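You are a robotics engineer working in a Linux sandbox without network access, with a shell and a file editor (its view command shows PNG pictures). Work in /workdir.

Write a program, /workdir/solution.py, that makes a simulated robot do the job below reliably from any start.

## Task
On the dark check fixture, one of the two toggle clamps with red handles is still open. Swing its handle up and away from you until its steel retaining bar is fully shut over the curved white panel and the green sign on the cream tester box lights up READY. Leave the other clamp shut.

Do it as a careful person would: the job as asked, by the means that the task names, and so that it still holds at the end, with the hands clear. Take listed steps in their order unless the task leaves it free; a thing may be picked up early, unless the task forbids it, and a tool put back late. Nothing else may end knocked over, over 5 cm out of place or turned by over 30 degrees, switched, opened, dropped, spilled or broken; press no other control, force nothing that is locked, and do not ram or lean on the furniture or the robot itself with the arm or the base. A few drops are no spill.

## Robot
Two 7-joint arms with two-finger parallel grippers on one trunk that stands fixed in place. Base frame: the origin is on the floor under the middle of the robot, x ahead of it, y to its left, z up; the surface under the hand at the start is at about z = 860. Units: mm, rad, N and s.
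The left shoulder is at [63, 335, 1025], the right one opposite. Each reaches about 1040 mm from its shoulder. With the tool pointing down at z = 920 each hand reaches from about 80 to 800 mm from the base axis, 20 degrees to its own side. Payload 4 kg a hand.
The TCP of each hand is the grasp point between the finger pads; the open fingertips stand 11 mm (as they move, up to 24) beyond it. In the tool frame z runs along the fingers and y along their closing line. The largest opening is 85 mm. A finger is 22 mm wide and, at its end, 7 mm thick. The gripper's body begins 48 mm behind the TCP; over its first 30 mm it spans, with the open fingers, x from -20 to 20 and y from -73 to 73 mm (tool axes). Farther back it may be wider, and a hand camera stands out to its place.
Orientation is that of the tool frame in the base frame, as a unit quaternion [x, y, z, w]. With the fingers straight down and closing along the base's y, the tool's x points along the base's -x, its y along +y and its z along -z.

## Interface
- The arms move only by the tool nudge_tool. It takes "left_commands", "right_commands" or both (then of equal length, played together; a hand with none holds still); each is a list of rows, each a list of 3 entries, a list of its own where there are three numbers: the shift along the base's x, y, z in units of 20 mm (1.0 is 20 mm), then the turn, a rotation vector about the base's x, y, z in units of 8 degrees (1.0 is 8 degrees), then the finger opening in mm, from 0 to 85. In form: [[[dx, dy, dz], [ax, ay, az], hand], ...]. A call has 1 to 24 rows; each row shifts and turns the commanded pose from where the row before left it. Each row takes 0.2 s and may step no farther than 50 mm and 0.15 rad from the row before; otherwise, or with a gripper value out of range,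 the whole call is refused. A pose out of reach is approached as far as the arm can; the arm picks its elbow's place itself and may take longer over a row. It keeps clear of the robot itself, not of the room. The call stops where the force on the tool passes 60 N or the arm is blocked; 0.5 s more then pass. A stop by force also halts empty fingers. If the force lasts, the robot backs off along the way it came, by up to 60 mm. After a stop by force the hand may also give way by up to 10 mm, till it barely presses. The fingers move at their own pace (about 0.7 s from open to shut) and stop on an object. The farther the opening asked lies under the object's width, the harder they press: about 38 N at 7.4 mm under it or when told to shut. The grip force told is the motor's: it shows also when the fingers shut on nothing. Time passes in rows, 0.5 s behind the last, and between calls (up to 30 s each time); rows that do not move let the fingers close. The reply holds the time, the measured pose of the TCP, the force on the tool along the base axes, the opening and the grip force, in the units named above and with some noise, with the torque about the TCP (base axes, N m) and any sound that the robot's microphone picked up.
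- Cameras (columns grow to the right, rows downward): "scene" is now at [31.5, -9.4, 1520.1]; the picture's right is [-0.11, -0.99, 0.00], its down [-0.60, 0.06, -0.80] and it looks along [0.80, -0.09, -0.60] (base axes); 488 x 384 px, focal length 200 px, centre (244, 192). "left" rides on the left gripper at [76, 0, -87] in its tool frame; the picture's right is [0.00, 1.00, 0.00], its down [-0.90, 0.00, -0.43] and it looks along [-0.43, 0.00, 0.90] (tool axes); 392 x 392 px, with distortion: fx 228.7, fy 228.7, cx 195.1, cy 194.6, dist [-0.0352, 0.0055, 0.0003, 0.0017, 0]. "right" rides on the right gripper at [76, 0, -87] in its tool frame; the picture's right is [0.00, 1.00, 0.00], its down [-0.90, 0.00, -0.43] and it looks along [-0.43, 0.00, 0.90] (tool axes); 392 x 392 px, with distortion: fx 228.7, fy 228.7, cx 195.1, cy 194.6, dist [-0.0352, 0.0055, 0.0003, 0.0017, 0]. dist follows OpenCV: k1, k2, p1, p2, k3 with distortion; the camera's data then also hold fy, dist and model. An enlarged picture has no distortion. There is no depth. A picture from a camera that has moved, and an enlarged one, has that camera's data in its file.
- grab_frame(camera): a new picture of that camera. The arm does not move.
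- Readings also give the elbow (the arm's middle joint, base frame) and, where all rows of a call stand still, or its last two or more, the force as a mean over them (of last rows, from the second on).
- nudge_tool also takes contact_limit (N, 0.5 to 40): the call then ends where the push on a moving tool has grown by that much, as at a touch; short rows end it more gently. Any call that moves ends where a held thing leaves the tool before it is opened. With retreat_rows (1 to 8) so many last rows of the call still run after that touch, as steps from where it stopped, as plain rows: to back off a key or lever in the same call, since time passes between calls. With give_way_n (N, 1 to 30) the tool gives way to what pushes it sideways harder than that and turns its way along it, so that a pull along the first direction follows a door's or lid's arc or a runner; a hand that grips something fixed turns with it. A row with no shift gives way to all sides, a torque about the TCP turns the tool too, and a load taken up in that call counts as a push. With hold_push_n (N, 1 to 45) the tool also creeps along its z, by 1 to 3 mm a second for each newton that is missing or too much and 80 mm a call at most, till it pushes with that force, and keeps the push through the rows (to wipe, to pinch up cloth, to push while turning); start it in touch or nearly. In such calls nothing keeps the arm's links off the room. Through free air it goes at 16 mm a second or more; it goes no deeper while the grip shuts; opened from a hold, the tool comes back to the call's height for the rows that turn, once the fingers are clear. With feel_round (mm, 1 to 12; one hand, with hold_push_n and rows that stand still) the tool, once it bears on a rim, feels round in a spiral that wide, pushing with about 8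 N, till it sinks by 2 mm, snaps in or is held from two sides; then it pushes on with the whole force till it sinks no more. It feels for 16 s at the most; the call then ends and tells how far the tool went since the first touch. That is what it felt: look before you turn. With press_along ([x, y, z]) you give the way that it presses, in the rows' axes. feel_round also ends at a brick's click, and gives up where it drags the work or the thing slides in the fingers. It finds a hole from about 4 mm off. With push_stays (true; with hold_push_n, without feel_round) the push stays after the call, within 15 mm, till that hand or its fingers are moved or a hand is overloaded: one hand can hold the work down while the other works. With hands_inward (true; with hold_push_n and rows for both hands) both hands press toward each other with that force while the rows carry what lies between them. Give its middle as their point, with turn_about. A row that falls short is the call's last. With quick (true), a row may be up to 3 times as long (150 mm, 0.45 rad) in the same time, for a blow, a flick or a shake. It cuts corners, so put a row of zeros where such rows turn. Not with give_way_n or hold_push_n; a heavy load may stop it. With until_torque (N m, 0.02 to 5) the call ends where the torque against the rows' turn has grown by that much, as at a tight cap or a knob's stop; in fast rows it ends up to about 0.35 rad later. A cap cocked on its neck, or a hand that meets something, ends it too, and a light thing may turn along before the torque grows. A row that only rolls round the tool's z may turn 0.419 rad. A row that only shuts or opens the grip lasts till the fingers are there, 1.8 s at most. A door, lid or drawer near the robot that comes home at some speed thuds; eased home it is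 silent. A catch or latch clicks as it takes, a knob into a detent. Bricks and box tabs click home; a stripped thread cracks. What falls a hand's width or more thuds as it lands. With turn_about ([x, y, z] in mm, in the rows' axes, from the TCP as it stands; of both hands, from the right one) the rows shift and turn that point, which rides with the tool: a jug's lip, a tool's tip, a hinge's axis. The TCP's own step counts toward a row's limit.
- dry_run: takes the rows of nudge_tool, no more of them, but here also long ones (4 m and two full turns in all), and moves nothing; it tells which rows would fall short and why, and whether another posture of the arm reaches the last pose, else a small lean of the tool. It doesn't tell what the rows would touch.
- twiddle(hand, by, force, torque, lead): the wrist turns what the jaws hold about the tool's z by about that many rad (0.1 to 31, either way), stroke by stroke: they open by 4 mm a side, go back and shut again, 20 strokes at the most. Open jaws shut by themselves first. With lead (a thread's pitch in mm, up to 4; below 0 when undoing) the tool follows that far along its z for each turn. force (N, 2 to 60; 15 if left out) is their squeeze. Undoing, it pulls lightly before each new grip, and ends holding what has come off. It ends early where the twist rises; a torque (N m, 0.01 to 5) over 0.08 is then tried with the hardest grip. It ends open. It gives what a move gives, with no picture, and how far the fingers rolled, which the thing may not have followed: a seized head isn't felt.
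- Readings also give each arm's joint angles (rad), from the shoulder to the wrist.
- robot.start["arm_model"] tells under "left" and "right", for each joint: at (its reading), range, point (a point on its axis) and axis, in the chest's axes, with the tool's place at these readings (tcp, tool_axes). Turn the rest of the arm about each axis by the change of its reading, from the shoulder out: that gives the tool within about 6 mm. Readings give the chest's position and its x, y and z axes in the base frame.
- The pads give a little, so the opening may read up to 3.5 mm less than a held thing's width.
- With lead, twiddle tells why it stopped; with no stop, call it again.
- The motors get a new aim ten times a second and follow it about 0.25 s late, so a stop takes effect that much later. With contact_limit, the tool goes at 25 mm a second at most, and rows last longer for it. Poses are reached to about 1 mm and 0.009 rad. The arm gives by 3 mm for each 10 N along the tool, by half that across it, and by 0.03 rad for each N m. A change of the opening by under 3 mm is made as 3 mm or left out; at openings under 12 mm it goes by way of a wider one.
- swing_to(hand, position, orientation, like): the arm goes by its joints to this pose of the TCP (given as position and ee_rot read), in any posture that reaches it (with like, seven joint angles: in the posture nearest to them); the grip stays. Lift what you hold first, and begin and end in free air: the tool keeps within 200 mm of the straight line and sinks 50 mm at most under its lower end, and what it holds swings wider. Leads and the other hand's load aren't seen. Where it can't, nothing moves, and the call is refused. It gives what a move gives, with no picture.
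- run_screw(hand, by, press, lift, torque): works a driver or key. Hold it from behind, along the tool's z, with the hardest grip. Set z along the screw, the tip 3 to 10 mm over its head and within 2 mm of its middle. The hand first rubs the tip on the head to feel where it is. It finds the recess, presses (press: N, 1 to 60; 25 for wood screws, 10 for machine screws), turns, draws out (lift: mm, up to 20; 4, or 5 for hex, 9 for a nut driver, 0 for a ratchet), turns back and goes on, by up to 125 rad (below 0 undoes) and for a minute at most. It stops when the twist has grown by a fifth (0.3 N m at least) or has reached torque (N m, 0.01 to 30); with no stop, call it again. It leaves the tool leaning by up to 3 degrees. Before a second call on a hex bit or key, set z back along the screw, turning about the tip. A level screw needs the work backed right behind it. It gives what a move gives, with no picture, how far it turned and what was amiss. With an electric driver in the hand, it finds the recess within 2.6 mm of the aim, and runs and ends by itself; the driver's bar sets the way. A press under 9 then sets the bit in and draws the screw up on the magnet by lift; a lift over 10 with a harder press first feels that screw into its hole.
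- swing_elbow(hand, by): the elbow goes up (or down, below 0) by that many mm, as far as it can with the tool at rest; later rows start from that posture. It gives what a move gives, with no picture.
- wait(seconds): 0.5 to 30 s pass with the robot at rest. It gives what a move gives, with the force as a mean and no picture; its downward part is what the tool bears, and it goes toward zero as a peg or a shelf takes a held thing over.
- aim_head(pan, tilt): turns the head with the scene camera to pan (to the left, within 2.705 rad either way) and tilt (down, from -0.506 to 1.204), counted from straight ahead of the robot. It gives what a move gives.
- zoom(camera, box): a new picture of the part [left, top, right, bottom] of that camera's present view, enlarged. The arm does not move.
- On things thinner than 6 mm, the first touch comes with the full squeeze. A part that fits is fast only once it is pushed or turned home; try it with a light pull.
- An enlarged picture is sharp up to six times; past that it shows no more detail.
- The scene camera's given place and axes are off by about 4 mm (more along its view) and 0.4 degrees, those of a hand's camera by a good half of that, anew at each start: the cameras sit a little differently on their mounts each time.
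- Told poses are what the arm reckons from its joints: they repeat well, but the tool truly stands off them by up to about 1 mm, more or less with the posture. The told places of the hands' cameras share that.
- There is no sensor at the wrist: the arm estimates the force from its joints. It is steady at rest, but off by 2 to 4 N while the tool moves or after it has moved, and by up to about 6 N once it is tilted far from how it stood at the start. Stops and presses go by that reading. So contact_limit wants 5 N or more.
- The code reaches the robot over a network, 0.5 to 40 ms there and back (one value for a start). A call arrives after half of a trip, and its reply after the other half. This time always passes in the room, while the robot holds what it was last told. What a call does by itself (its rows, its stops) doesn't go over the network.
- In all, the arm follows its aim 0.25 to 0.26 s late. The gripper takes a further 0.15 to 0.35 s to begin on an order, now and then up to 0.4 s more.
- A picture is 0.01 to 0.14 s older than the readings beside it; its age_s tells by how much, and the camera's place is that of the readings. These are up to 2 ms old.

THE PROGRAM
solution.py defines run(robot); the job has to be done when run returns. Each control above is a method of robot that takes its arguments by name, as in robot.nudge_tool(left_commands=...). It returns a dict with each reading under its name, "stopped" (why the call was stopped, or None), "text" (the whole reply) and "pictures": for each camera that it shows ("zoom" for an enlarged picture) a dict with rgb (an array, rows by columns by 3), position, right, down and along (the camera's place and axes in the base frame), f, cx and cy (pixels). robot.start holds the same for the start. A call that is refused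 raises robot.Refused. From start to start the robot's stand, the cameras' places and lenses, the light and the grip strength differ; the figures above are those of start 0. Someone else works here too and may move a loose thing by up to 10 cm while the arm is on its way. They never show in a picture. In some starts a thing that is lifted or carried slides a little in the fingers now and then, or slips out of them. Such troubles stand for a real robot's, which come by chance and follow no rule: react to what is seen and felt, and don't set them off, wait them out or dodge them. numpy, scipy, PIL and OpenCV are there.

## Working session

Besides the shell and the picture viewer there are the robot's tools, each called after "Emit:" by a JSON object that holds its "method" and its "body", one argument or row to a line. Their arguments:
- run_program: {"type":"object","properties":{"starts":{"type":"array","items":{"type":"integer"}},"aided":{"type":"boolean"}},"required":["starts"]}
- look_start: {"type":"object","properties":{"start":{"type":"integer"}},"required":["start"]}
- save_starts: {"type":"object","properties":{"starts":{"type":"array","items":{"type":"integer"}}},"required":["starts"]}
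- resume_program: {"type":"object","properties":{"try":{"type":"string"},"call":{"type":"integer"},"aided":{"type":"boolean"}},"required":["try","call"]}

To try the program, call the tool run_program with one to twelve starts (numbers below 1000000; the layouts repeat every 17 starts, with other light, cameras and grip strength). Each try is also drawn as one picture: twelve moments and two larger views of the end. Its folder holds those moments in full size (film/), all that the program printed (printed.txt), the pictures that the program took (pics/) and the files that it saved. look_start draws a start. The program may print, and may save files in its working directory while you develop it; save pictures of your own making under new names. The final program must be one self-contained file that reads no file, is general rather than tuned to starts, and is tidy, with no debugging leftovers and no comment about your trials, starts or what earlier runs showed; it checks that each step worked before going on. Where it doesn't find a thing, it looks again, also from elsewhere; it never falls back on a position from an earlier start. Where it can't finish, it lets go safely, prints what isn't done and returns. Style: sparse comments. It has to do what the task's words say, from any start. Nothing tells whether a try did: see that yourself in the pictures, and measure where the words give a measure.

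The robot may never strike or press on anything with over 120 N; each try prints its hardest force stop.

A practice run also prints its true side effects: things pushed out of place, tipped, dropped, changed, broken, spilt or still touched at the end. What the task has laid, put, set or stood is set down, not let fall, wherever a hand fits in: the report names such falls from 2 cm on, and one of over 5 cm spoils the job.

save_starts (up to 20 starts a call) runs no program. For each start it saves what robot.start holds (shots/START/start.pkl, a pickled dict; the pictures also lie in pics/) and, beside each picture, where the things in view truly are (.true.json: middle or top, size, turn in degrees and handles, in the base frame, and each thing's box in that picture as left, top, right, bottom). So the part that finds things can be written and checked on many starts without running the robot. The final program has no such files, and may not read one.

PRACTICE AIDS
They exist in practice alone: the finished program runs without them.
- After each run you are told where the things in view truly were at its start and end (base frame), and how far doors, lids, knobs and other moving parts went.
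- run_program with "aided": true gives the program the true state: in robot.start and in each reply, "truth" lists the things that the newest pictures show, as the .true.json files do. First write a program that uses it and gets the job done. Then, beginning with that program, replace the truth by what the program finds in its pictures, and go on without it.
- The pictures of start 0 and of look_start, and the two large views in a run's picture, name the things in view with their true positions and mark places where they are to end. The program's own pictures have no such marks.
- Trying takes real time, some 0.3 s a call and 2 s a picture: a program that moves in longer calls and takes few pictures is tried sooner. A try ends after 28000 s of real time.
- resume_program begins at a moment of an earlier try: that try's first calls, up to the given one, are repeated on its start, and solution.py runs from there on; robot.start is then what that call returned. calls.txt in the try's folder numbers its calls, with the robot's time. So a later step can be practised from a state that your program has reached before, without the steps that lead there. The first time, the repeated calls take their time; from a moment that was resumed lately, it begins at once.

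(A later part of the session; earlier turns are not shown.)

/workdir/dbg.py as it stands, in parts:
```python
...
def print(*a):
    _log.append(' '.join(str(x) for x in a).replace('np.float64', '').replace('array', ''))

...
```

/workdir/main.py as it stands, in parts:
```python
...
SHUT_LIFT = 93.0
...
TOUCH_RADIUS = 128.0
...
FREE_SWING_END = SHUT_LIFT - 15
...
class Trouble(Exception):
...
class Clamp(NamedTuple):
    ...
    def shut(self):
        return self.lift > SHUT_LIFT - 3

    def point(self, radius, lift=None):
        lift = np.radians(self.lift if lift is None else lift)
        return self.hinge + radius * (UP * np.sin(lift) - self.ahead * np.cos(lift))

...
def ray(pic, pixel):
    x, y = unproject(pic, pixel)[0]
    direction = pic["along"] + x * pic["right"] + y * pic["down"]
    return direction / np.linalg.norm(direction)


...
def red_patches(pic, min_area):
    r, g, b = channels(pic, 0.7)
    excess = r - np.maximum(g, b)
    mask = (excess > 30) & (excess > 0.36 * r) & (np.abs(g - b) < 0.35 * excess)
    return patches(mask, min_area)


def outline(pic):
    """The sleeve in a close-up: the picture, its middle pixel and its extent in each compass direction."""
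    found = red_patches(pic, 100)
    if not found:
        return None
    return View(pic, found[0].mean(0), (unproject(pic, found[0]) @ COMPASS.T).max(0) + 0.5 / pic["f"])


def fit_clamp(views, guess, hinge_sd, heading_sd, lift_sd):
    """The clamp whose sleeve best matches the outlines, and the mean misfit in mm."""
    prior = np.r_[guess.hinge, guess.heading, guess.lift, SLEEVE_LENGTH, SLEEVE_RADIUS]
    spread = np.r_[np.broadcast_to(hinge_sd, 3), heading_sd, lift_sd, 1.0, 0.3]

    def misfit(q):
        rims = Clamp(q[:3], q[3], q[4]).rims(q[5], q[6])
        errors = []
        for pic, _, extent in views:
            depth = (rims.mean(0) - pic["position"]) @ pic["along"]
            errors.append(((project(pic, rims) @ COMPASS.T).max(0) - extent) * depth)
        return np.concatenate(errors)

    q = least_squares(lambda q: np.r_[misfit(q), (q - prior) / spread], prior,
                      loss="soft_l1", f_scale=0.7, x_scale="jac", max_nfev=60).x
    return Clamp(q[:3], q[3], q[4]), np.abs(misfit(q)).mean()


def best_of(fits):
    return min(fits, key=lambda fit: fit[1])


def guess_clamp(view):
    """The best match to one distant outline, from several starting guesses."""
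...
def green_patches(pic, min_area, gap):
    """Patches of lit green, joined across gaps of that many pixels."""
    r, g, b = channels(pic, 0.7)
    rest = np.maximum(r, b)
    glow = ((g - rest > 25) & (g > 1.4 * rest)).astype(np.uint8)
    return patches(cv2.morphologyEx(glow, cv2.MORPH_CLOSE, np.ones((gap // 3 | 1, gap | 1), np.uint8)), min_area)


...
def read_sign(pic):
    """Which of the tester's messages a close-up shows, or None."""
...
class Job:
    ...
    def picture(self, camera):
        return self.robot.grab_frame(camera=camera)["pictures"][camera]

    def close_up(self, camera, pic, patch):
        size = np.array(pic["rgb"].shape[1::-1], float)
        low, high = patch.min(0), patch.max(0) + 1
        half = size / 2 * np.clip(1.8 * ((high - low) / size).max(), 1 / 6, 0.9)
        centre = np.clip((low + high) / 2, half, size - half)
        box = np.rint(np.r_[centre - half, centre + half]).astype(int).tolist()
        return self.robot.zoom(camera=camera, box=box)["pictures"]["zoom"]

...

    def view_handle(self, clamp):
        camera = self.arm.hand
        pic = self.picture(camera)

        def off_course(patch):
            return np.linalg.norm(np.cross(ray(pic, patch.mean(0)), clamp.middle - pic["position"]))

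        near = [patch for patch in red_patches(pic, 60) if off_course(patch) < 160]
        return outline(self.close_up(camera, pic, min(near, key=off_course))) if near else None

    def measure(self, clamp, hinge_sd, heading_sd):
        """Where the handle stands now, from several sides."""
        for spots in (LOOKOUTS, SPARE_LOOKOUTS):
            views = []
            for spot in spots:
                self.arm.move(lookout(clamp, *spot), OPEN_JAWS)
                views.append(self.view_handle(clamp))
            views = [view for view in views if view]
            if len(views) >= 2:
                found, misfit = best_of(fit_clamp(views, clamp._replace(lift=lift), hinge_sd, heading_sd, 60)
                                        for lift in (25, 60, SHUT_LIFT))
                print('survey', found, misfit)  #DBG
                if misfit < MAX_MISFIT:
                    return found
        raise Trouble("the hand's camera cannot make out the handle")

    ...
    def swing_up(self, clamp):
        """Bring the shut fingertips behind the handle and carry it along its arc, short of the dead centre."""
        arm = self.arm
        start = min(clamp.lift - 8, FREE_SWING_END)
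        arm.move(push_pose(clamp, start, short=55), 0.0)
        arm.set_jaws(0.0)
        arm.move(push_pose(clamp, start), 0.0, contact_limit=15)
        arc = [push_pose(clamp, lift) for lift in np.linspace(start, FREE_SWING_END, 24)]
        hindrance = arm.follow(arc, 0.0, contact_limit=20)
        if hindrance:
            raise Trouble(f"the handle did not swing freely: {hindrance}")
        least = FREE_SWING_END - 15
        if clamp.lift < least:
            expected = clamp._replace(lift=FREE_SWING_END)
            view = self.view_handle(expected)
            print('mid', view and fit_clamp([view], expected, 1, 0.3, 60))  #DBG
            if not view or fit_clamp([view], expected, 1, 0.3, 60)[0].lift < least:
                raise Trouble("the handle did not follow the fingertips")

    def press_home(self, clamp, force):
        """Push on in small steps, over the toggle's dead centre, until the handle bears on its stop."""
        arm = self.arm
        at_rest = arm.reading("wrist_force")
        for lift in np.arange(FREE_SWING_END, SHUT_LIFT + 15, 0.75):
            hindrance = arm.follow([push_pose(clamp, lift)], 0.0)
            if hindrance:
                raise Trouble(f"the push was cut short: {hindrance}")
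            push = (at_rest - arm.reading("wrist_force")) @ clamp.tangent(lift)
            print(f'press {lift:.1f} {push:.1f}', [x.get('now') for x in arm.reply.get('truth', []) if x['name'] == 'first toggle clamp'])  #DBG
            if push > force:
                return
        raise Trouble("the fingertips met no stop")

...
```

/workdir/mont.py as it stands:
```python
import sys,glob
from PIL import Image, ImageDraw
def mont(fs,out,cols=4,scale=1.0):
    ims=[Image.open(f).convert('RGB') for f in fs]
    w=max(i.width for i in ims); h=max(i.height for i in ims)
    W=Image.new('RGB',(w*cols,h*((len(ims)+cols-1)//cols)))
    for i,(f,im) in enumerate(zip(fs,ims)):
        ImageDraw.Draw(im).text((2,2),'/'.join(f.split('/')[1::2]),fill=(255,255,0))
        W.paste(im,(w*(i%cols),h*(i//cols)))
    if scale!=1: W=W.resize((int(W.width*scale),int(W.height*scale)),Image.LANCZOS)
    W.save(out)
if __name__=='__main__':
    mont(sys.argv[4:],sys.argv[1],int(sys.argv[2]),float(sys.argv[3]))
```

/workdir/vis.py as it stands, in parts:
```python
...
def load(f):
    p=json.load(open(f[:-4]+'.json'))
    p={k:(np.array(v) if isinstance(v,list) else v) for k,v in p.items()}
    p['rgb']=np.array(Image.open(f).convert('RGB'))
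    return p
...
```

Emit:
{"method": "run_program", "body": {
  "starts": [3,4,5,6,7,8,10,12,13,14,15,16]
}}

```text
start 3: the program ran to its end; ended at 73 s after 69 calls; force stops 0; side effects: none; picture: runs/008_start3/film.png
truly, at the start (base frame, mm): first toggle clamp middle [839.0, -76.0, 958.0], turned to 70.0 degrees (shut 0.0, open 70.0)
truly, at the end (base frame, mm): first toggle clamp middle [929.0, -47.0, 1017.0], turned to -0.0 degrees (shut 0.0, open 70.0); first toggle clamp link middle [925.0, -48.0, 960.0], turned to -0.0 degrees (shut 0.0, open 75.0); first toggle clamp arm middle [955.0, -38.0, 943.0], turned to 0.0 degrees (shut 0.0, open 104.0); second toggle clamp middle [925.0, -423.0, 1017.0], turned to -0.0 degrees (shut 0.0, open 70.0); left-hand grille panel middle [997.0, -230.0, 913.0], turned -90.0 degrees
truly, parts that move: first toggle clamp turns from 0 (shut) to 70 (open) degrees: 70 at the start, -0 to 70 on the way, -0 at the end; first toggle clamp arm turns from 0 (shut) to 104 (open) degrees: 103.9 at the start, 0 to 103.9 on the way, 0 at the end; first toggle clamp link turns from 0 (shut) to 75 (open) degrees: 74.9 at the start, -0 to 74.9 on the way, -0 at the end; second toggle clamp turns from 0 (shut) to 70 (open) degrees: -0 at the start, -0 to -0 on the way, -0 at the end; second toggle clamp arm turns from 0 (shut) to 104 (open) degrees: 0 at the start, 0 to 0 on the way, 0 at the end
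Done: the clamp is shut and the sign reads READY.

start 4: the program ran to its end; ended at 71 s after 70 calls; force stops 0; side effects: none; picture: runs/008_start4/film.png
truly, at the start (base frame, mm): first toggle clamp middle [789.0, -26.0, 958.0], turned to 70.0 degrees (shut 0.0, open 70.0)
truly, at the end (base frame, mm): first toggle clamp middle [879.0, 3.0, 1017.0], turned to -0.0 degrees (shut 0.0, open 70.0); first toggle clamp link middle [875.0, 2.0, 960.0], turned to -0.0 degrees (shut 0.0, open 75.0); first toggle clamp arm middle [905.0, 12.0, 943.0], turned to 0.0 degrees (shut 0.0, open 104.0); second toggle clamp middle [875.0, -373.0, 1017.0], turned to -0.0 degrees (shut 0.0, open 70.0); left-hand grille panel middle [947.0, -180.0, 913.0], turned -90.0 degrees
truly, parts that move: first toggle clamp turns from 0 (shut) to 70 (open) degrees: 70 at the start, -0 to 70 on the way, -0 at the end; first toggle clamp arm turns from 0 (shut) to 104 (open) degrees: 103.9 at the start, -0.1 to 103.9 on the way, 0 at the end; first toggle clamp link turns from 0 (shut) to 75 (open) degrees: 74.9 at the start, -0 to 74.9 on the way, -0 at the end; second toggle clamp turns from 0 (shut) to 70 (open) degrees: -0 at the start, -0 to -0 on the way, -0 at the end; second toggle clamp link turns from 0 (shut) to 75 (open) degrees: -0 at the start, -0 to -0 on the way, -0 at the end; second toggle clamp arm turns from 0 (shut) to 104 (open) degrees: 0 at the start, 0 to 0 on the way, 0 at the end; green check button slides from 0 (shut) to 4 (open) mm: -0 at the start, -0 to -0 on the way, -0 at the end
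Done: the clamp is shut and the sign reads READY.

start 5: the program ran to its end; ended at 71 s after 69 calls; force stops 0; side effects: none; picture: runs/008_start5/film.png
truly, at the start (base frame, mm): first toggle clamp middle [789.0, 24.0, 958.0], turned to 70.0 degrees (shut 0.0, open 70.0)
truly, at the end (base frame, mm): first toggle clamp middle [879.0, 53.0, 1017.0], turned to -0.0 degrees (shut 0.0, open 70.0); first toggle clamp link middle [875.0, 52.0, 960.0], turned to -0.0 degrees (shut 0.0, open 75.0); first toggle clamp arm middle [905.0, 62.0, 943.0], turned to 0.0 degrees (shut 0.0, open 104.0); second toggle clamp middle [875.0, -323.0, 1017.0], turned to -0.0 degrees (shut 0.0, open 70.0); left-hand grille panel middle [947.0, -130.0, 913.0], turned -90.0 degrees
truly, parts that move: first toggle clamp turns from 0 (shut) to 70 (open) degrees: 70 at the start, -0 to 70 on the way, -0 at the end; first toggle clamp arm turns from 0 (shut) to 104 (open) degrees: 103.9 at the start, 0 to 103.9 on the way, 0 at the end; first toggle clamp link turns from 0 (shut) to 75 (open) degrees: 74.9 at the start, -0 to 74.9 on the way, -0 at the end; second toggle clamp turns from 0 (shut) to 70 (open) degrees: -0 at the start, -0 to -0 on the way, -0 at the end; second toggle clamp link turns from 0 (shut) to 75 (open) degrees: -0 at the start, -0 to -0 on the way, -0 at the end; second toggle clamp arm turns from 0 (shut) to 104 (open) degrees: 0 at the start, 0 to 0 on the way, 0 at the end
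Done: the clamp is shut and the sign reads READY.

start 6: the program ran to its end; ended at 68 s after 70 calls; force stops 0; side effects: none; picture: runs/008_start6/film.png
truly, at the start (base frame, mm): first toggle clamp middle [839.0, -76.0, 958.0], turned to 70.0 degrees (shut 0.0, open 70.0)
truly, at the end (base frame, mm): first toggle clamp middle [929.0, -47.0, 1017.0], turned to -0.0 degrees (shut 0.0, open 70.0); first toggle clamp link middle [925.0, -48.0, 960.0], turned to -0.0 degrees (shut 0.0, open 75.0); first toggle clamp arm middle [955.0, -38.0, 943.0], turned to 0.0 degrees (shut 0.0, open 104.0); second toggle clamp middle [925.0, -423.0, 1017.0], turned to -0.0 degrees (shut 0.0, open 70.0)
truly, parts that move: first toggle clamp turns from 0 (shut) to 70 (open) degrees: 70 at the start, -0 to 70 on the way, -0 at the end; first toggle clamp arm turns from 0 (shut) to 104 (open) degrees: 103.9 at the start, -0.1 to 103.9 on the way, 0 at the end; first toggle clamp link turns from 0 (shut) to 75 (open) degrees: 74.9 at the start, -0 to 74.9 on the way, -0 at the end; second toggle clamp turns from 0 (shut) to 70 (open) degrees: -0 at the start, -0 to -0 on the way, -0 at the end; second toggle clamp arm turns from 0 (shut) to 104 (open) degrees: 0 at the start, 0 to 0 on the way, 0 at the end
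Done: the clamp is shut and the sign reads READY.

start 7: the program ran to its end; ended at 69 s after 70 calls; force stops 0; side effects: none; picture: runs/008_start7/film.png
truly, at the start (base frame, mm): first toggle clamp middle [789.0, -26.0, 958.0], turned to 70.0 degrees (shut 0.0, open 70.0); test programme switch middle [670.0, 485.0, 942.0], turned to 0.0 degrees (shut 0.0, open 90.0)
truly, at the end (base frame, mm): first toggle clamp middle [879.0, 3.0, 1017.0], turned to -0.0 degrees (shut 0.0, open 70.0); first toggle clamp link middle [875.0, 2.0, 960.0], turned to -0.0 degrees (shut 0.0, open 75.0); first toggle clamp arm middle [905.0, 12.0, 943.0], turned to 0.0 degrees (shut 0.0, open 104.0); second toggle clamp middle [875.0, -373.0, 1017.0], turned to -0.0 degrees (shut 0.0, open 70.0); left-hand grille panel middle [947.0, -180.0, 913.0], turned -90.0 degrees
truly, parts that move: first toggle clamp turns from 0 (shut) to 70 (open) degrees: 70 at the start, -0 to 70 on the way, -0 at the end; test programme switch turns from 0 (shut) to 90 (open) degrees: 0 at the start, 0 to 0 on the way, 0 at the end; first toggle clamp arm turns from 0 (shut) to 104 (open) degrees: 103.9 at the start, -0.1 to 103.9 on the way, 0 at the end; first toggle clamp link turns from 0 (shut) to 75 (open) degrees: 74.9 at the start, -0 to 74.9 on the way, -0 at the end; second toggle clamp turns from 0 (shut) to 70 (open) degrees: -0 at the start, -0 to -0 on the way, -0 at the end; second toggle clamp link turns from 0 (shut) to 75 (open) degrees: -0 at the start, -0 to -0 on the way, -0 at the end; second toggle clamp arm turns from 0 (shut) to 104 (open) degrees: 0 at the start, 0 to 0 on the way, 0 at the end
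Done: the clamp is shut and the sign reads READY.

start 8: the program ran to its end; ended at 67 s after 67 calls; force stops 0; side effects: none; picture: runs/008_start8/film.png
truly, at the start (base frame, mm): first toggle clamp middle [789.0, 24.0, 958.0], turned to 70.0 degrees (shut 0.0, open 70.0)
truly, at the end (base frame, mm): first toggle clamp middle [879.0, 53.0, 1017.0], turned to -0.0 degrees (shut 0.0, open 70.0); first toggle clamp link middle [875.0, 52.0, 960.0], turned to -0.0 degrees (shut 0.0, open 75.0); first toggle clamp arm middle [905.0, 62.0, 943.0], turned to 0.0 degrees (shut 0.0, open 104.0); second toggle clamp middle [875.0, -323.0, 1017.0], turned to -0.0 degrees (shut 0.0, open 70.0); left-hand grille panel middle [947.0, -130.0, 913.0], turned -90.0 degrees
truly, parts that move: first toggle clamp turns from 0 (shut) to 70 (open) degrees: 70 at the start, -0 to 70 on the way, -0 at the end; first toggle clamp arm turns from 0 (shut) to 104 (open) degrees: 103.9 at the start, -0.1 to 103.9 on the way, 0 at the end; first toggle clamp link turns from 0 (shut) to 75 (open) degrees: 74.9 at the start, -0 to 74.9 on the way, -0 at the end; second toggle clamp turns from 0 (shut) to 70 (open) degrees: -0 at the start, -0 to -0 on the way, -0 at the end; second toggle clamp arm turns from 0 (shut) to 104 (open) degrees: 0 at the start, 0 to 0 on the way, 0 at the end; green check button slides from 0 (shut) to 4 (open) mm: -0 at the start, -0 to -0 on the way, -0 at the end
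Done: the clamp is shut and the sign reads READY.

start 10: the program ran to its end; ended at 77 s after 70 calls; force stops 0; side effects: none; picture: runs/008_start10/film.png
truly, at the start (base frame, mm): first toggle clamp middle [789.0, -26.0, 958.0], turned to 70.0 degrees (shut 0.0, open 70.0)
truly, at the end (base frame, mm): first toggle clamp middle [879.0, 3.0, 1017.0], turned to -0.0 degrees (shut 0.0, open 70.0); first toggle clamp link middle [875.0, 2.0, 960.0], turned to -0.0 degrees (shut 0.0, open 75.0); first toggle clamp arm middle [905.0, 12.0, 943.0], turned to 0.0 degrees (shut 0.0, open 104.0); second toggle clamp middle [875.0, -373.0, 1017.0], turned to -0.0 degrees (shut 0.0, open 70.0); left-hand grille panel middle [947.0, -180.0, 913.0], turned -90.0 degrees
truly, parts that move: first toggle clamp turns from 0 (shut) to 70 (open) degrees: 70 at the start, -0 to 70 on the way, -0 at the end; first toggle clamp arm turns from 0 (shut) to 104 (open) degrees: 103.9 at the start, -0.1 to 103.9 on the way, 0 at the end; first toggle clamp link turns from 0 (shut) to 75 (open) degrees: 74.9 at the start, -0 to 74.9 on the way, -0 at the end; second toggle clamp turns from 0 (shut) to 70 (open) degrees: -0 at the start, -0 to -0 on the way, -0 at the end; second toggle clamp link turns from 0 (shut) to 75 (open) degrees: -0 at the start, -0 to -0 on the way, -0 at the end; second toggle clamp arm turns from 0 (shut) to 104 (open) degrees: 0 at the start, 0 to 0 on the way, 0 at the end
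Done: the clamp is shut and the sign reads READY.

start 12: the program ran to its end; ended at 74 s after 72 calls; force stops 0; side effects: none; picture: runs/008_start12/film.png
truly, at the start (base frame, mm): first toggle clamp middle [839.0, -76.0, 958.0], turned to 70.0 degrees (shut 0.0, open 70.0)
truly, at the end (base frame, mm): first toggle clamp middle [929.0, -47.0, 1017.0], turned to -0.0 degrees (shut 0.0, open 70.0); first toggle clamp link middle [925.0, -48.0, 960.0], turned to -0.0 degrees (shut 0.0, open 75.0); first toggle clamp arm middle [955.0, -38.0, 943.0], turned to 0.0 degrees (shut 0.0, open 104.0); second toggle clamp middle [925.0, -423.0, 1017.0], turned to -0.0 degrees (shut 0.0, open 70.0)
truly, parts that move: first toggle clamp turns from 0 (shut) to 70 (open) degrees: 70 at the start, -0 to 70 on the way, -0 at the end; first toggle clamp arm turns from 0 (shut) to 104 (open) degrees: 103.9 at the start, 0 to 103.9 on the way, 0 at the end; first toggle clamp link turns from 0 (shut) to 75 (open) degrees: 74.9 at the start, -0 to 74.9 on the way, -0 at the end; second toggle clamp turns from 0 (shut) to 70 (open) degrees: -0 at the start, -0 to -0 on the way, -0 at the end; second toggle clamp link turns from 0 (shut) to 75 (open) degrees: -0 at the start, -0 to -0 on the way, -0 at the end; second toggle clamp arm turns from 0 (shut) to 104 (open) degrees: 0 at the start, 0 to 0 on the way, 0 at the end; green check button slides from 0 (shut) to 4 (open) mm: -0 at the start, -0 to -0 on the way, -0 at the end
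Done: the clamp is shut and the sign reads READY.

start 13: the program ran to its end; ended at 70 s after 67 calls; force stops 0; side effects: none; picture: runs/008_start13/film.png
truly, at the start (base frame, mm): first toggle clamp middle [789.0, -26.0, 958.0], turned to 70.0 degrees (shut 0.0, open 70.0)
truly, at the end (base frame, mm): first toggle clamp middle [879.0, 3.0, 1017.0], turned to -0.0 degrees (shut 0.0, open 70.0); first toggle clamp link middle [875.0, 2.0, 960.0], turned to -0.0 degrees (shut 0.0, open 75.0); first toggle clamp arm middle [905.0, 12.0, 943.0], turned to 0.0 degrees (shut 0.0, open 104.0); second toggle clamp middle [875.0, -373.0, 1017.0], turned to -0.0 degrees (shut 0.0, open 70.0); left-hand grille panel middle [947.0, -180.0, 913.0], turned -90.0 degrees
truly, parts that move: first toggle clamp turns from 0 (shut) to 70 (open) degrees: 70 at the start, -0 to 70 on the way, -0 at the end; first toggle clamp arm turns from 0 (shut) to 104 (open) degrees: 103.9 at the start, -0.1 to 103.9 on the way, 0 at the end; first toggle clamp link turns from 0 (shut) to 75 (open) degrees: 74.9 at the start, -0 to 74.9 on the way, -0 at the end; second toggle clamp turns from 0 (shut) to 70 (open) degrees: -0 at the start, -0 to -0 on the way, -0 at the end; second toggle clamp link turns from 0 (shut) to 75 (open) degrees: -0 at the start, -0 to -0 on the way, -0 at the end; second toggle clamp arm turns from 0 (shut) to 104 (open) degrees: 0 at the start, 0 to 0 on the way, 0 at the end; green check button slides from 0 (shut) to 4 (open) mm: -0 at the start, -0 to -0 on the way, -0 at the end
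Done: the clamp is shut and the sign reads READY.

start 14: the program ran to its end; ended at 68 s after 70 calls; force stops 0; side effects: none; picture: runs/008_start14/film.png
truly, at the start (base frame, mm): first toggle clamp middle [789.0, 24.0, 958.0], turned to 70.0 degrees (shut 0.0, open 70.0)
truly, at the end (base frame, mm): first toggle clamp middle [879.0, 53.0, 1017.0], turned to -0.0 degrees (shut 0.0, open 70.0); first toggle clamp link middle [875.0, 52.0, 960.0], turned to -0.0 degrees (shut 0.0, open 75.0); first toggle clamp arm middle [905.0, 62.0, 943.0], turned to 0.0 degrees (shut 0.0, open 104.0); second toggle clamp middle [875.0, -323.0, 1017.0], turned to -0.0 degrees (shut 0.0, open 70.0); left-hand grille panel middle [947.0, -130.0, 913.0], turned -90.0 degrees
truly, parts that move: first toggle clamp turns from 0 (shut) to 70 (open) degrees: 70 at the start, -0 to 70 on the way, -0 at the end; first toggle clamp arm turns from 0 (shut) to 104 (open) degrees: 103.9 at the start, -0.1 to 103.9 on the way, 0 at the end; first toggle clamp link turns from 0 (shut) to 75 (open) degrees: 74.9 at the start, -0 to 74.9 on the way, -0 at the end; second toggle clamp turns from 0 (shut) to 70 (open) degrees: -0 at the start, -0 to -0 on the way, -0 at the end; second toggle clamp link turns from 0 (shut) to 75 (open) degrees: -0 at the start, -0 to -0 on the way, -0 at the end; second toggle clamp arm turns from 0 (shut) to 104 (open) degrees: 0 at the start, 0 to 0 on the way, 0 at the end
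Done: the clamp is shut and the sign reads READY.

start 15: the program ran to its end; ended at 69 s after 68 calls; force stops 0; side effects: none; picture: runs/008_start15/film.png
truly, at the start (base frame, mm): first toggle clamp middle [789.0, -26.0, 958.0], turned to 70.0 degrees (shut 0.0, open 70.0)
truly, at the end (base frame, mm): first toggle clamp middle [879.0, 3.0, 1017.0], turned to -0.0 degrees (shut 0.0, open 70.0); first toggle clamp link middle [875.0, 2.0, 960.0], turned to -0.0 degrees (shut 0.0, open 75.0); first toggle clamp arm middle [905.0, 12.0, 943.0], turned to 0.0 degrees (shut 0.0, open 104.0); second toggle clamp middle [875.0, -373.0, 1017.0], turned to -0.0 degrees (shut 0.0, open 70.0); left-hand grille panel middle [947.0, -180.0, 913.0], turned -90.0 degrees
truly, parts that move: first toggle clamp turns from 0 (shut) to 70 (open) degrees: 70 at the start, -0 to 70 on the way, -0 at the end; first toggle clamp arm turns from 0 (shut) to 104 (open) degrees: 103.9 at the start, -0.1 to 103.9 on the way, 0 at the end; first toggle clamp link turns from 0 (shut) to 75 (open) degrees: 74.9 at the start, -0 to 74.9 on the way, -0 at the end; second toggle clamp turns from 0 (shut) to 70 (open) degrees: -0 at the start, -0 to -0 on the way, -0 at the end; second toggle clamp link turns from 0 (shut) to 75 (open) degrees: -0 at the start, -0 to -0 on the way, -0 at the end; second toggle clamp arm turns from 0 (shut) to 104 (open) degrees: 0 at the start, 0 to 0 on the way, 0 at the end; green check button slides from 0 (shut) to 4 (open) mm: -0 at the start, -0 to -0 on the way, -0 at the end
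Done: the clamp is shut and the sign reads READY.

start 16: the program ran to its end; ended at 71 s after 72 calls; force stops 0; side effects: none; picture: runs/008_start16/film.png
truly, at the start (base frame, mm): first toggle clamp middle [789.0, 24.0, 958.0], turned to 70.0 degrees (shut 0.0, open 70.0)
truly, at the end (base frame, mm): first toggle clamp middle [879.0, 53.0, 1017.0], turned to -0.0 degrees (shut 0.0, open 70.0); first toggle clamp link middle [875.0, 52.0, 960.0], turned to -0.0 degrees (shut 0.0, open 75.0); first toggle clamp arm middle [905.0, 62.0, 943.0], turned to 0.0 degrees (shut 0.0, open 104.0); second toggle clamp middle [875.0, -323.0, 1017.0], turned to -0.0 degrees (shut 0.0, open 70.0); second toggle clamp link middle [872.0, -322.0, 960.0], turned to -0.0 degrees (shut 0.0, open 75.0); left-hand grille panel middle [947.0, -130.0, 913.0], turned -90.0 degrees
truly, parts that move: first toggle clamp turns from 0 (shut) to 70 (open) degrees: 70 at the start, -0 to 70 on the way, -0 at the end; first toggle clamp arm turns from 0 (shut) to 104 (open) degrees: 103.9 at the start, -0.1 to 103.9 on the way, 0 at the end; first toggle clamp link turns from 0 (shut) to 75 (open) degrees: 74.9 at the start, -0 to 74.9 on the way, -0 at the end; second toggle clamp turns from 0 (shut) to 70 (open) degrees: -0 at the start, -0 to -0 on the way, -0 at the end; second toggle clamp link turns from 0 (shut) to 75 (open) degrees: -0 at the start, -0 to -0 on the way, -0 at the end; second toggle clamp arm turns from 0 (shut) to 104 (open) degrees: 0 at the start, 0 to 0 on the way, 0 at the end; green check button slides from 0 (shut) to 4 (open) mm: -0 at the start, -0 to -0 on the way, -0 at the end
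Done: the clamp is shut and the sign reads READY.
```

```bash
cd /workdir; cat > stats.py <<'EOF'
import sys,re,glob,numpy as np
T={0:(924,-48.7),1:(874,1.3),2:(874,51.3)}
for d in sys.argv[1:]:
    L=open(d+'/log.txt').read().split('\n')
    num=lambda l:[float(x) for x in re.findall(r'-?\d+\.\d*(?:e-?\d+)?',l)]
    sv=[num(l) for l in L if l.startswith('survey')]
    P=min(T.values(),key=lambda p:np.hypot(p[0]-sv[0][0],p[1]-sv[0][1]))
    e=np.array(sv[0][:3])-[*P,920]
    cand=[num(l) for l in L if l.startswith('cand')]
    pr=np.array([num(l)[:2] for l in L if l.startswith('press')])
    snap=np.argmin(np.diff(pr[:,1]))
    mid=[num(l) for l in L if l.startswith('mid')][0]
    off=[num(l)[0] for l in L if l.startswith('offset')]
    w=[l for l in L if ' w 19' in l or ' w 20' in l or ' w 18' in l]
    print(d[-7:],'err',e.round(1),'hd %.1f lift %.1f mf %.2f'%tuple(sv[0][3:6]),'| cand z,mf',[(int(c[2]),round(c[5],2)) for c in cand],'off',np.round(off,1),'mid %.0f'%mid[4],'peak %.1f@%.0f end %.1f@%.0f'%(pr[:snap+1,1].max(),pr[snap,0],pr[-1,1],pr[-1,0]),'final %.1f mf %.2f'%tuple(sv[-1][4:6]),re.search(r'w \S+ \S+',w[0]).group())
EOF
python3 stats.py runs/008_start*; python3 mont.py pics/m0.png 6 0.5 $(for d in runs/008_start*; do ls $d/pics/*zoom.png | tail -2; done)
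```

```text
start10 err [-1.1 -1.4  2.8] hd 17.9 lift 22.9 mf 0.23 | cand z,mf [(928, 0.28), (1170, 0.66), (925, 0.18)] off [0.4] mid 88 peak 17.2@92 end 26.1@98 final 4594.0 mf 0.27 w 19.8 29.6
start12 err [-2.8 -2.4 -0.2] hd 17.9 lift 22.7 mf 0.28 | cand z,mf [(934, 0.25), (1170, 0.65), (931, 0.26)] off [0.] mid 85 peak 17.7@92 end 28.2@100 final 1714.0 mf 0.20 w 20.1 42.6
start13 err [ 5.3  1.  -0.7] hd 17.9 lift 22.5 mf 0.22 | cand z,mf [(937, 0.26), (1163, 0.66), (930, 0.2)] off [0.3] mid 90 peak 17.3@88 end 30.4@96 final 93.8 mf 0.46 w 20.0 31.7
start14 err [-1.  -2.3 -1.6] hd 17.8 lift 22.8 mf 0.28 | cand z,mf [(1165, 0.61), (935, 0.27), (923, 0.18)] off [0.5] mid 87 peak 17.6@92 end 27.0@98 final 94.1 mf 0.37 w 20.0 37.7
start15 err [ 3.   2.4 -1.3] hd 18.0 lift 22.6 mf 0.17 | cand z,mf [(1192, 0.67), (929, 0.25), (926, 0.18)] off [-1.5] mid 90 peak 17.1@90 end 27.6@97 final 1173.7 mf 0.44 w 20.0 20.9
start16 err [-2.  -1.8  3.9] hd 18.4 lift 22.5 mf 0.38 | cand z,mf [(932, 0.28), (1161, 0.66), (928, 0.24)] off [1.7] mid 87 peak 16.0@92 end 28.4@100 final 93.6 mf 0.32 w 19.8 22.2
_start3 err [-0.3  1.4 -4.7] hd 18.1 lift 22.8 mf 0.29 | cand z,mf [(931, 0.29), (1170, 0.66), (929, 0.23)] off [-1.7] mid 85 peak 17.9@91 end 26.7@98 final 1173.6 mf 0.41 w 20.0 42.8
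_start4 err [-0.2 -1.4  2.3] hd 18.0 lift 22.5 mf 0.17 | cand z,mf [(931, 0.23), (1175, 0.66), (925, 0.19)] off [0.5] mid 87 peak 17.4@92 end 29.7@98 final 4413.8 mf 0.21 w 19.9 31.4
_start5 err [-0.1  2.5 -1.6] hd 18.4 lift 22.8 mf 0.27 | cand z,mf [(1163, 0.65), (931, 0.27), (928, 0.24)] off [-1.6] mid 88 peak 17.6@91 end 27.5@98 final 94.0 mf 0.25 w 20.1 31.8
_start6 err [-2.2  3.1  3.9] hd 18.1 lift 22.7 mf 0.39 | cand z,mf [(926, 0.27), (1180, 0.64), (926, 0.24)] off [-2.9] mid 87 peak 15.0@91 end 26.1@98 final 93.6 mf 0.30 w 20.0 20.4
_start7 err [-2.8  1.1  1.5] hd 18.2 lift 22.7 mf 0.22 | cand z,mf [(931, 0.27), (1165, 0.64), (930, 0.24)] off [-1.6] mid 86 peak 16.9@92 end 25.1@98 final 93.9 mf 0.24 w 19.9 39.5
_start8 err [2.7 2.8 1.5] hd 18.1 lift 22.3 mf 0.35 | cand z,mf [(931, 0.25), (1171, 0.65), (926, 0.22)] off [-1.2] mid 88 peak 16.9@89 end 26.6@96 final 93.3 mf 0.59 w 20.0 36.9
```

View /workdir/pics/m0.png

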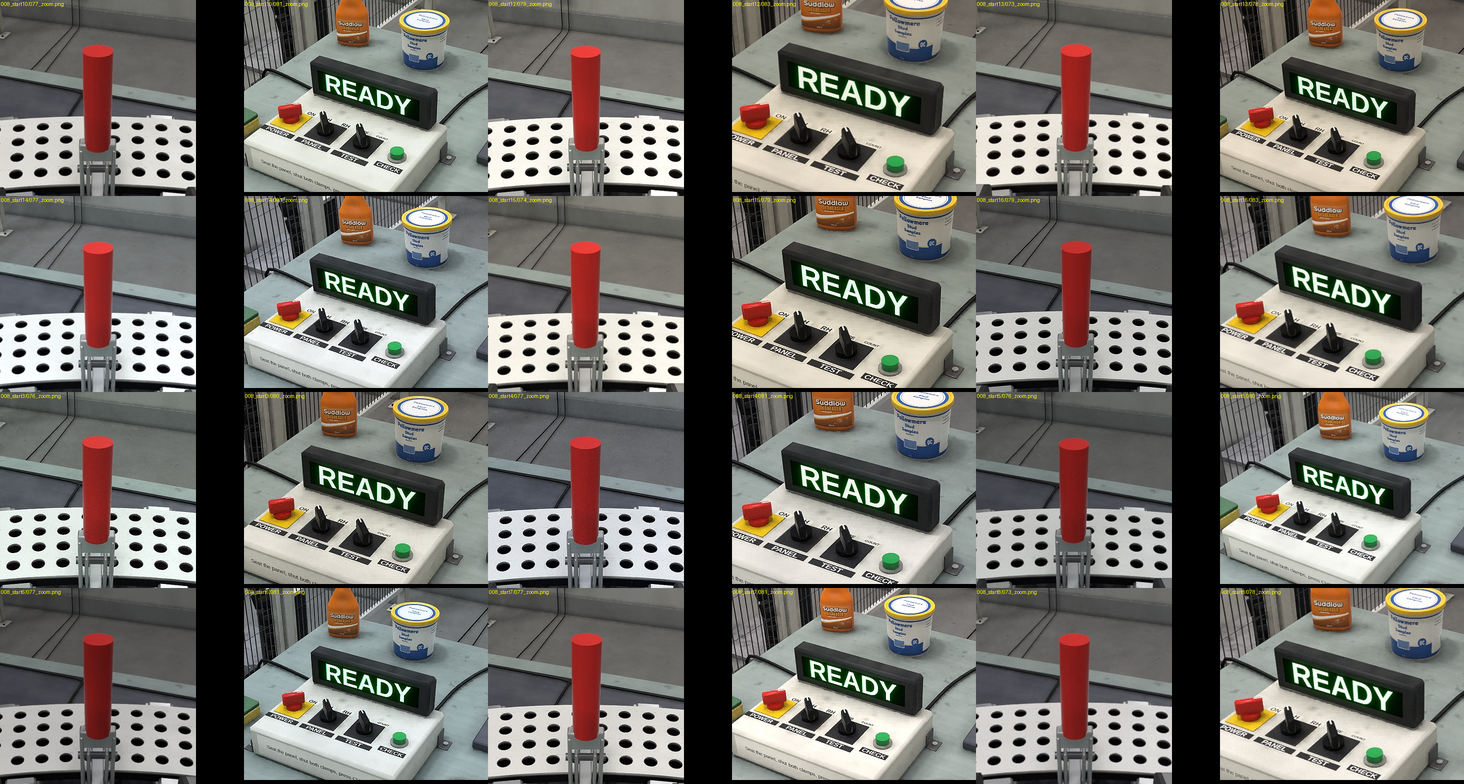

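```bash
cd /workdir; python3 - <<'EOF'
s=open('main.py').read()
def rep(a,b):
    global s
    assert s.count(a)==1,a
    s=s.replace(a,b)
rep('''    q = least_squares(lambda q: np.r_[misfit(q), (q - prior) / spread], prior,
                      loss="soft_l1", f_scale=0.7, x_scale="jac", max_nfev=60).x
''','''    lower = np.r_[guess.hinge - 400, guess.heading - 80, -10, 0.8 * prior[5:]]
    upper = np.r_[guess.hinge + 400, guess.heading + 80, SHUT_LIFT + 20, 1.2 * prior[5:]]
    q = least_squares(lambda q: np.r_[misfit(q), (q - prior) / spread], prior, bounds=(lower, upper),
                      loss="soft_l1", f_scale=0.7, x_scale=[5, 5, 5, 3, 3, 1, 0.3], max_nfev=100).x
''')
rep('''        return self.lift > SHUT_LIFT - 3
''','''        return abs(self.lift - SHUT_LIFT) < 3.5
''')
a=s.index('    def view_handle'); b=s.index('    def measure')
s=s[:a]+'''    def view_handle(self, clamp):
        pic = self.picture(self.arm.hand)
        patch = red_patch_at(pic, clamp.middle, 160)
        return None if patch is None else outline(self.close_up(self.arm.hand, pic, patch))

'''+s[b:]
rep('''def outline(pic):''','''def red_patch_at(pic, place, tolerance):
    """The red patch whose line of sight passes nearest to a place, if within the tolerance."""
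    def miss(patch):
        return np.linalg.norm(np.cross(ray(pic, patch.mean(0)), place - pic["position"]))

    return min((patch for patch in red_patches(pic, 60) if miss(patch) < tolerance), key=miss, default=None)


def outline(pic):''')
a=s.index('        least = FREE_SWING_END - 15'); b=s.index('    def press_home')
s=s[:a]+'''        above_fingers = clamp.point(TOUCH_RADIUS + 12, max(clamp.lift, FREE_SWING_END))
        if red_patch_at(self.picture(arm.hand), above_fingers, 25) is None:
            raise Trouble("the handle did not follow the fingertips")

'''+s[b:]
open('main.py','w').write(s)
EOF
cat > offl.py <<'EOF'
import glob,sys,time,numpy as np, main as M
from vis import load
np.set_printoptions(precision=1,suppress=True)
rng=np.random.default_rng(0)
for d in sorted(glob.glob('runs/008_start*'))+['runs/007_start2']:
    ps=[load(f) for f in sorted(glob.glob(d+'/pics/*zoom.png'))]
    sc=[p for p in ps if p['position'][2]>1400][:-1]; hv=[M.outline(p) for p in ps if p['position'][2]<1400]
    t=time.process_time()
    fits=[M.guess_clamp(M.outline(p)) for p in sc]
    t=time.process_time()-t
    g=[c for c,m in fits if m<1.2 and abs(c.hinge[2]-920)<70 and c.lift<78]
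    assert len(g)==1
    meas=lambda v,c,a,b: M.best_of(M.fit_clamp(v,c._replace(lift=l),a,b,60) for l in (25,60,93))
    c,m=meas(hv[:3],g[0],100,60)
    worst=0
    for k in range(4):
        c2,_=meas(hv[:3],g[0]._replace(hinge=g[0].hinge+rng.normal(0,30,3),heading=g[0].heading+rng.uniform(-50,50)),100,60)
        worst=max(worst,np.linalg.norm(c2.hinge-c.hinge))
    e,m2=meas(hv[-3:],c._replace(lift=93),10,0.3)
    e2,_=meas(hv[-2:],c._replace(lift=23),10,0.3)
    pm=[load(f) for f in sorted(glob.glob(d+'/pics/*right.png'))][4]
    X=c.point(140,78); pa=M.red_patch_at(pm,X,25)
    print(d[-7:],[(int(c.hinge[2]),int(c.lift),round(float(m),2)) for c,m in fits],'%.1fs'%t,c.hinge,'%.1f %.1f %.2f worst %.1f | end %.1f %.1f %.2f'%(c.heading,c.lift,m,worst,e.lift,e2.lift,m2),e.hinge-c.hinge,'mid miss %.1f'%np.linalg.norm(np.cross(M.ray(pm,pa.mean(0)),X-pm['position'])))
EOF
python3 offl.py
```

```text
start10 [(925, 91, 0.28), (1162, 31, 0.67), (925, 22, 0.18)] 0.4s [872.9  -0.1 922.8] 17.9 22.9 0.23 worst 0.0 | end 94.1 93.3 0.27 [-0.2 -0.1 -1.1] mid miss 1.2
start12 [(934, 88, 0.25), (1181, 31, 0.66), (931, 22, 0.26)] 0.5s [921.2 -51.1 919.8] 17.9 22.7 0.28 worst 0.0 | end 94.0 94.1 0.21 [-1.4  0.6 -0.5] mid miss 2.0
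start13 [(938, 88, 0.26), (1164, 31, 0.65), (930, 22, 0.2)] 0.5s [879.3   2.3 919.3] 17.9 22.5 0.22 worst 0.0 | end 93.8 92.7 0.46 [ 0.5  0.3 -2.5] mid miss 3.2
start14 [(1161, 30, 0.61), (932, 88, 0.28), (923, 22, 0.18)] 0.5s [873.   49.  918.4] 17.8 22.8 0.28 worst 0.0 | end 94.1 93.8 0.37 [-0.8  0.8 -1.2] mid miss 1.0
start15 [(1167, 31, 0.69), (929, 89, 0.25), (926, 22, 0.18)] 0.5s [877.    3.7 918.8] 18.0 22.6 0.17 worst 0.0 | end 93.7 93.7 0.44 [-1.9  0.2 -0.6] mid miss 3.2
start16 [(929, 90, 0.28), (1165, 30, 0.65), (928, 22, 0.24)] 0.5s [872.   49.5 923.9] 18.4 22.5 0.38 worst 0.0 | end 93.6 93.7 0.32 [-0.8 -1.4 -0.6] mid miss 1.4
_start3 [(925, 93, 0.29), (1172, 31, 0.65), (929, 22, 0.23)] 0.5s [923.7 -47.3 915.3] 18.1 22.8 0.29 worst 0.0 | end 93.6 92.5 0.41 [-1.6 -1.1  0.5] mid miss 0.9
_start4 [(931, 88, 0.23), (1160, 31, 0.68), (925, 22, 0.19)] 0.5s [873.8  -0.1 922.3] 18.0 22.5 0.17 worst 0.0 | end 93.8 93.8 0.21 [-0.2 -0.6 -1.6] mid miss 0.4
_start5 [(1163, 30, 0.65), (932, 89, 0.27), (928, 22, 0.24)] 0.4s [873.9  53.8 918.4] 18.4 22.8 0.27 worst 0.0 | end 94.0 93.7 0.25 [-2.4 -1.6  0.8] mid miss 1.9
_start6 [(926, 88, 0.27), (1160, 31, 0.67), (926, 22, 0.24)] 0.5s [921.8 -45.6 923.9] 18.1 22.7 0.39 worst 0.0 | end 93.6 92.6 0.30 [-1.5 -0.6  0.1] mid miss 0.9
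_start7 [(931, 89, 0.27), (1176, 31, 0.63), (930, 22, 0.23)] 0.4s [871.2   2.4 921.5] 18.2 22.7 0.22 worst 0.0 | end 93.9 93.7 0.24 [-0.8 -0.3 -1.1] mid miss 0.6
_start8 [(931, 89, 0.25), (1167, 30, 0.66), (926, 21, 0.22)] 0.5s [876.7  54.1 921.5] 18.1 22.3 0.35 worst 0.0 | end 93.3 93.0 0.59 [-0.2 -1.1 -1.7] mid miss 2.1
_start2 [(934, 88, 0.21), (1163, 30, 0.66), (929, 22, 0.22)] 0.4s [866.5  52.8 923. ] 18.2 22.3 0.18 worst 0.0 | end 93.1 93.2 0.24 [-0.2 -0.4 -1.4] mid miss 4.8
```

```bash
cd /workdir; cat > stress.py <<'EOF'
import glob,sys,time,numpy as np, cv2, main as M
from vis import load
np.set_printoptions(precision=1,suppress=True)
rng=np.random.default_rng(1)
def spoil(p,g,blur,noise):
    a=p['rgb'].astype(np.float32)*g
    if blur: a=cv2.GaussianBlur(a,(0,0),blur)
    return dict(p,rgb=np.clip(a+rng.normal(0,noise,a.shape),0,255).astype(np.uint8))
meas=lambda v,c,a,b: M.best_of(M.fit_clamp(v,c._replace(lift=l),a,b,60) for l in (25,60,93))
conds={'dark':([.55]*3,0,4),'bright':([1.4]*3,0,2),'warm':([1.15,1,.82],0,2),'cold':([.85,1,1.18],0,2),'green':([.88,1.12,.9],0,2),'blur':([1]*3,1.0,6)}
runs=sorted(glob.glob('runs/008_start*'))
data=[([load(f) for f in sorted(glob.glob(d+'/pics/*zoom.png'))],[load(f) for f in sorted(glob.glob(d+'/pics/*scene.png'))]) for d in runs]
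for name,(g,b,n) in conds.items():
    out=[]
    for d,(zs,ws) in zip(runs,data):
        ps=[spoil(p,np.array(g),b,n) for p in zs]; w=[spoil(p,np.array(g),b,n) for p in ws]
        sc=[p for p in ps if p['position'][2]>1400]; hv=[M.outline(p) for p in ps if p['position'][2]<1400]
        fits=[M.guess_clamp(M.outline(p)) for p in sc[:-1]]
        gg=[(c,m) for c,m in fits if m<1.2 and abs(c.hinge[2]-920)<70 and c.lift<78]
        if len(gg)!=1: print(name,d,'scene',fits); continue
        c,m=meas(hv[:3],gg[0][0],100,60); e,m2=meas(hv[-3:],c,10,.3)
        wide=min([(np.linalg.norm(np.cross(M.ray(w[1],q.mean(0)),c.middle-w[1]['position'])),len(q)) for q in M.red_patches(w[1],4)])
        gp=M.green_patches(w[-1],20,7)
        out.append([gg[0][1],m,c.lift,c.heading,m2,e.lift,wide[0],wide[1],len(gp),len(gp[0]) if gp else 0,M.read_sign(sc[-1])=='READY'])
    out=np.array(out,float); np.set_printoptions(precision=2,linewidth=200)
    print(name,'\n min',out.min(0),'\n max',out.max(0))
EOF
python3 stress.py
python3 - <<'EOF'
import glob,numpy as np,cv2,main as M
from vis import load
from PIL import Image
ims=[]
for d in ['runs/008_start8','runs/008_start6','runs/008_start13']:
    for f in sorted(glob.glob(d+'/pics/*zoom.png')):
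        p=load(f)
        if p['position'][2]<1400:
            a=p['rgb'].copy(); cv2.polylines(a,[cv2.convexHull(M.red_patches(p,100)[0])],True,(0,255,0),1); ims.append(a)
W=np.vstack([np.hstack(ims[i*7:i*7+7]) for i in range(3)])
Image.fromarray(W).resize((1646,706),Image.LANCZOS).save('pics/m0.png')
EOF
```

```text
dark 
 min [ 0.2   0.17 22.3  17.85  0.23 93.3   2.43 27.    0.    0.    0.  ] 
 max [  0.32   0.4   22.87  18.42   0.64  94.12  13.71  59.     2.   159.     1.  ]
bright 
 min [ 0.17  0.17 22.3  17.8   0.21 93.27  1.57 32.    0.    0.    1.  ] 
 max [  0.31   0.4   22.91  18.41   0.6   94.15  15.    67.     2.   370.     1.  ]
warm 
 min [ 0.16  0.16 22.35 17.81  0.19 93.37  1.77 43.    1.   82.    1.  ] 
 max [  0.29   0.38  22.96  18.35   0.58  94.07  15.07  79.     1.   282.     1.  ]
cold 
 min [ 0.22  0.25 22.16 17.88  0.23 92.98  2.42 16.    0.    0.    1.  ] 
 max [  0.35   0.47  22.94  18.52   0.57  94.2   14.77  46.     2.   217.     1.  ]
green 
 min [  0.22   0.23  22.21  17.91   0.21  92.98   1.19  21.     4.   187.     1.  ] 
 max [  0.39   0.42  22.94  18.48   0.58  94.14  15.88  43.     7.   435.     1.  ]
blur 
 min [ 0.22  0.17 22.29 17.84  0.22 93.25  1.93 29.    1.   27.    1.  ] 
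 max [  0.31   0.39  22.91  18.39   0.6   94.09  15.41  68.     2.   322.     1.  ]
```

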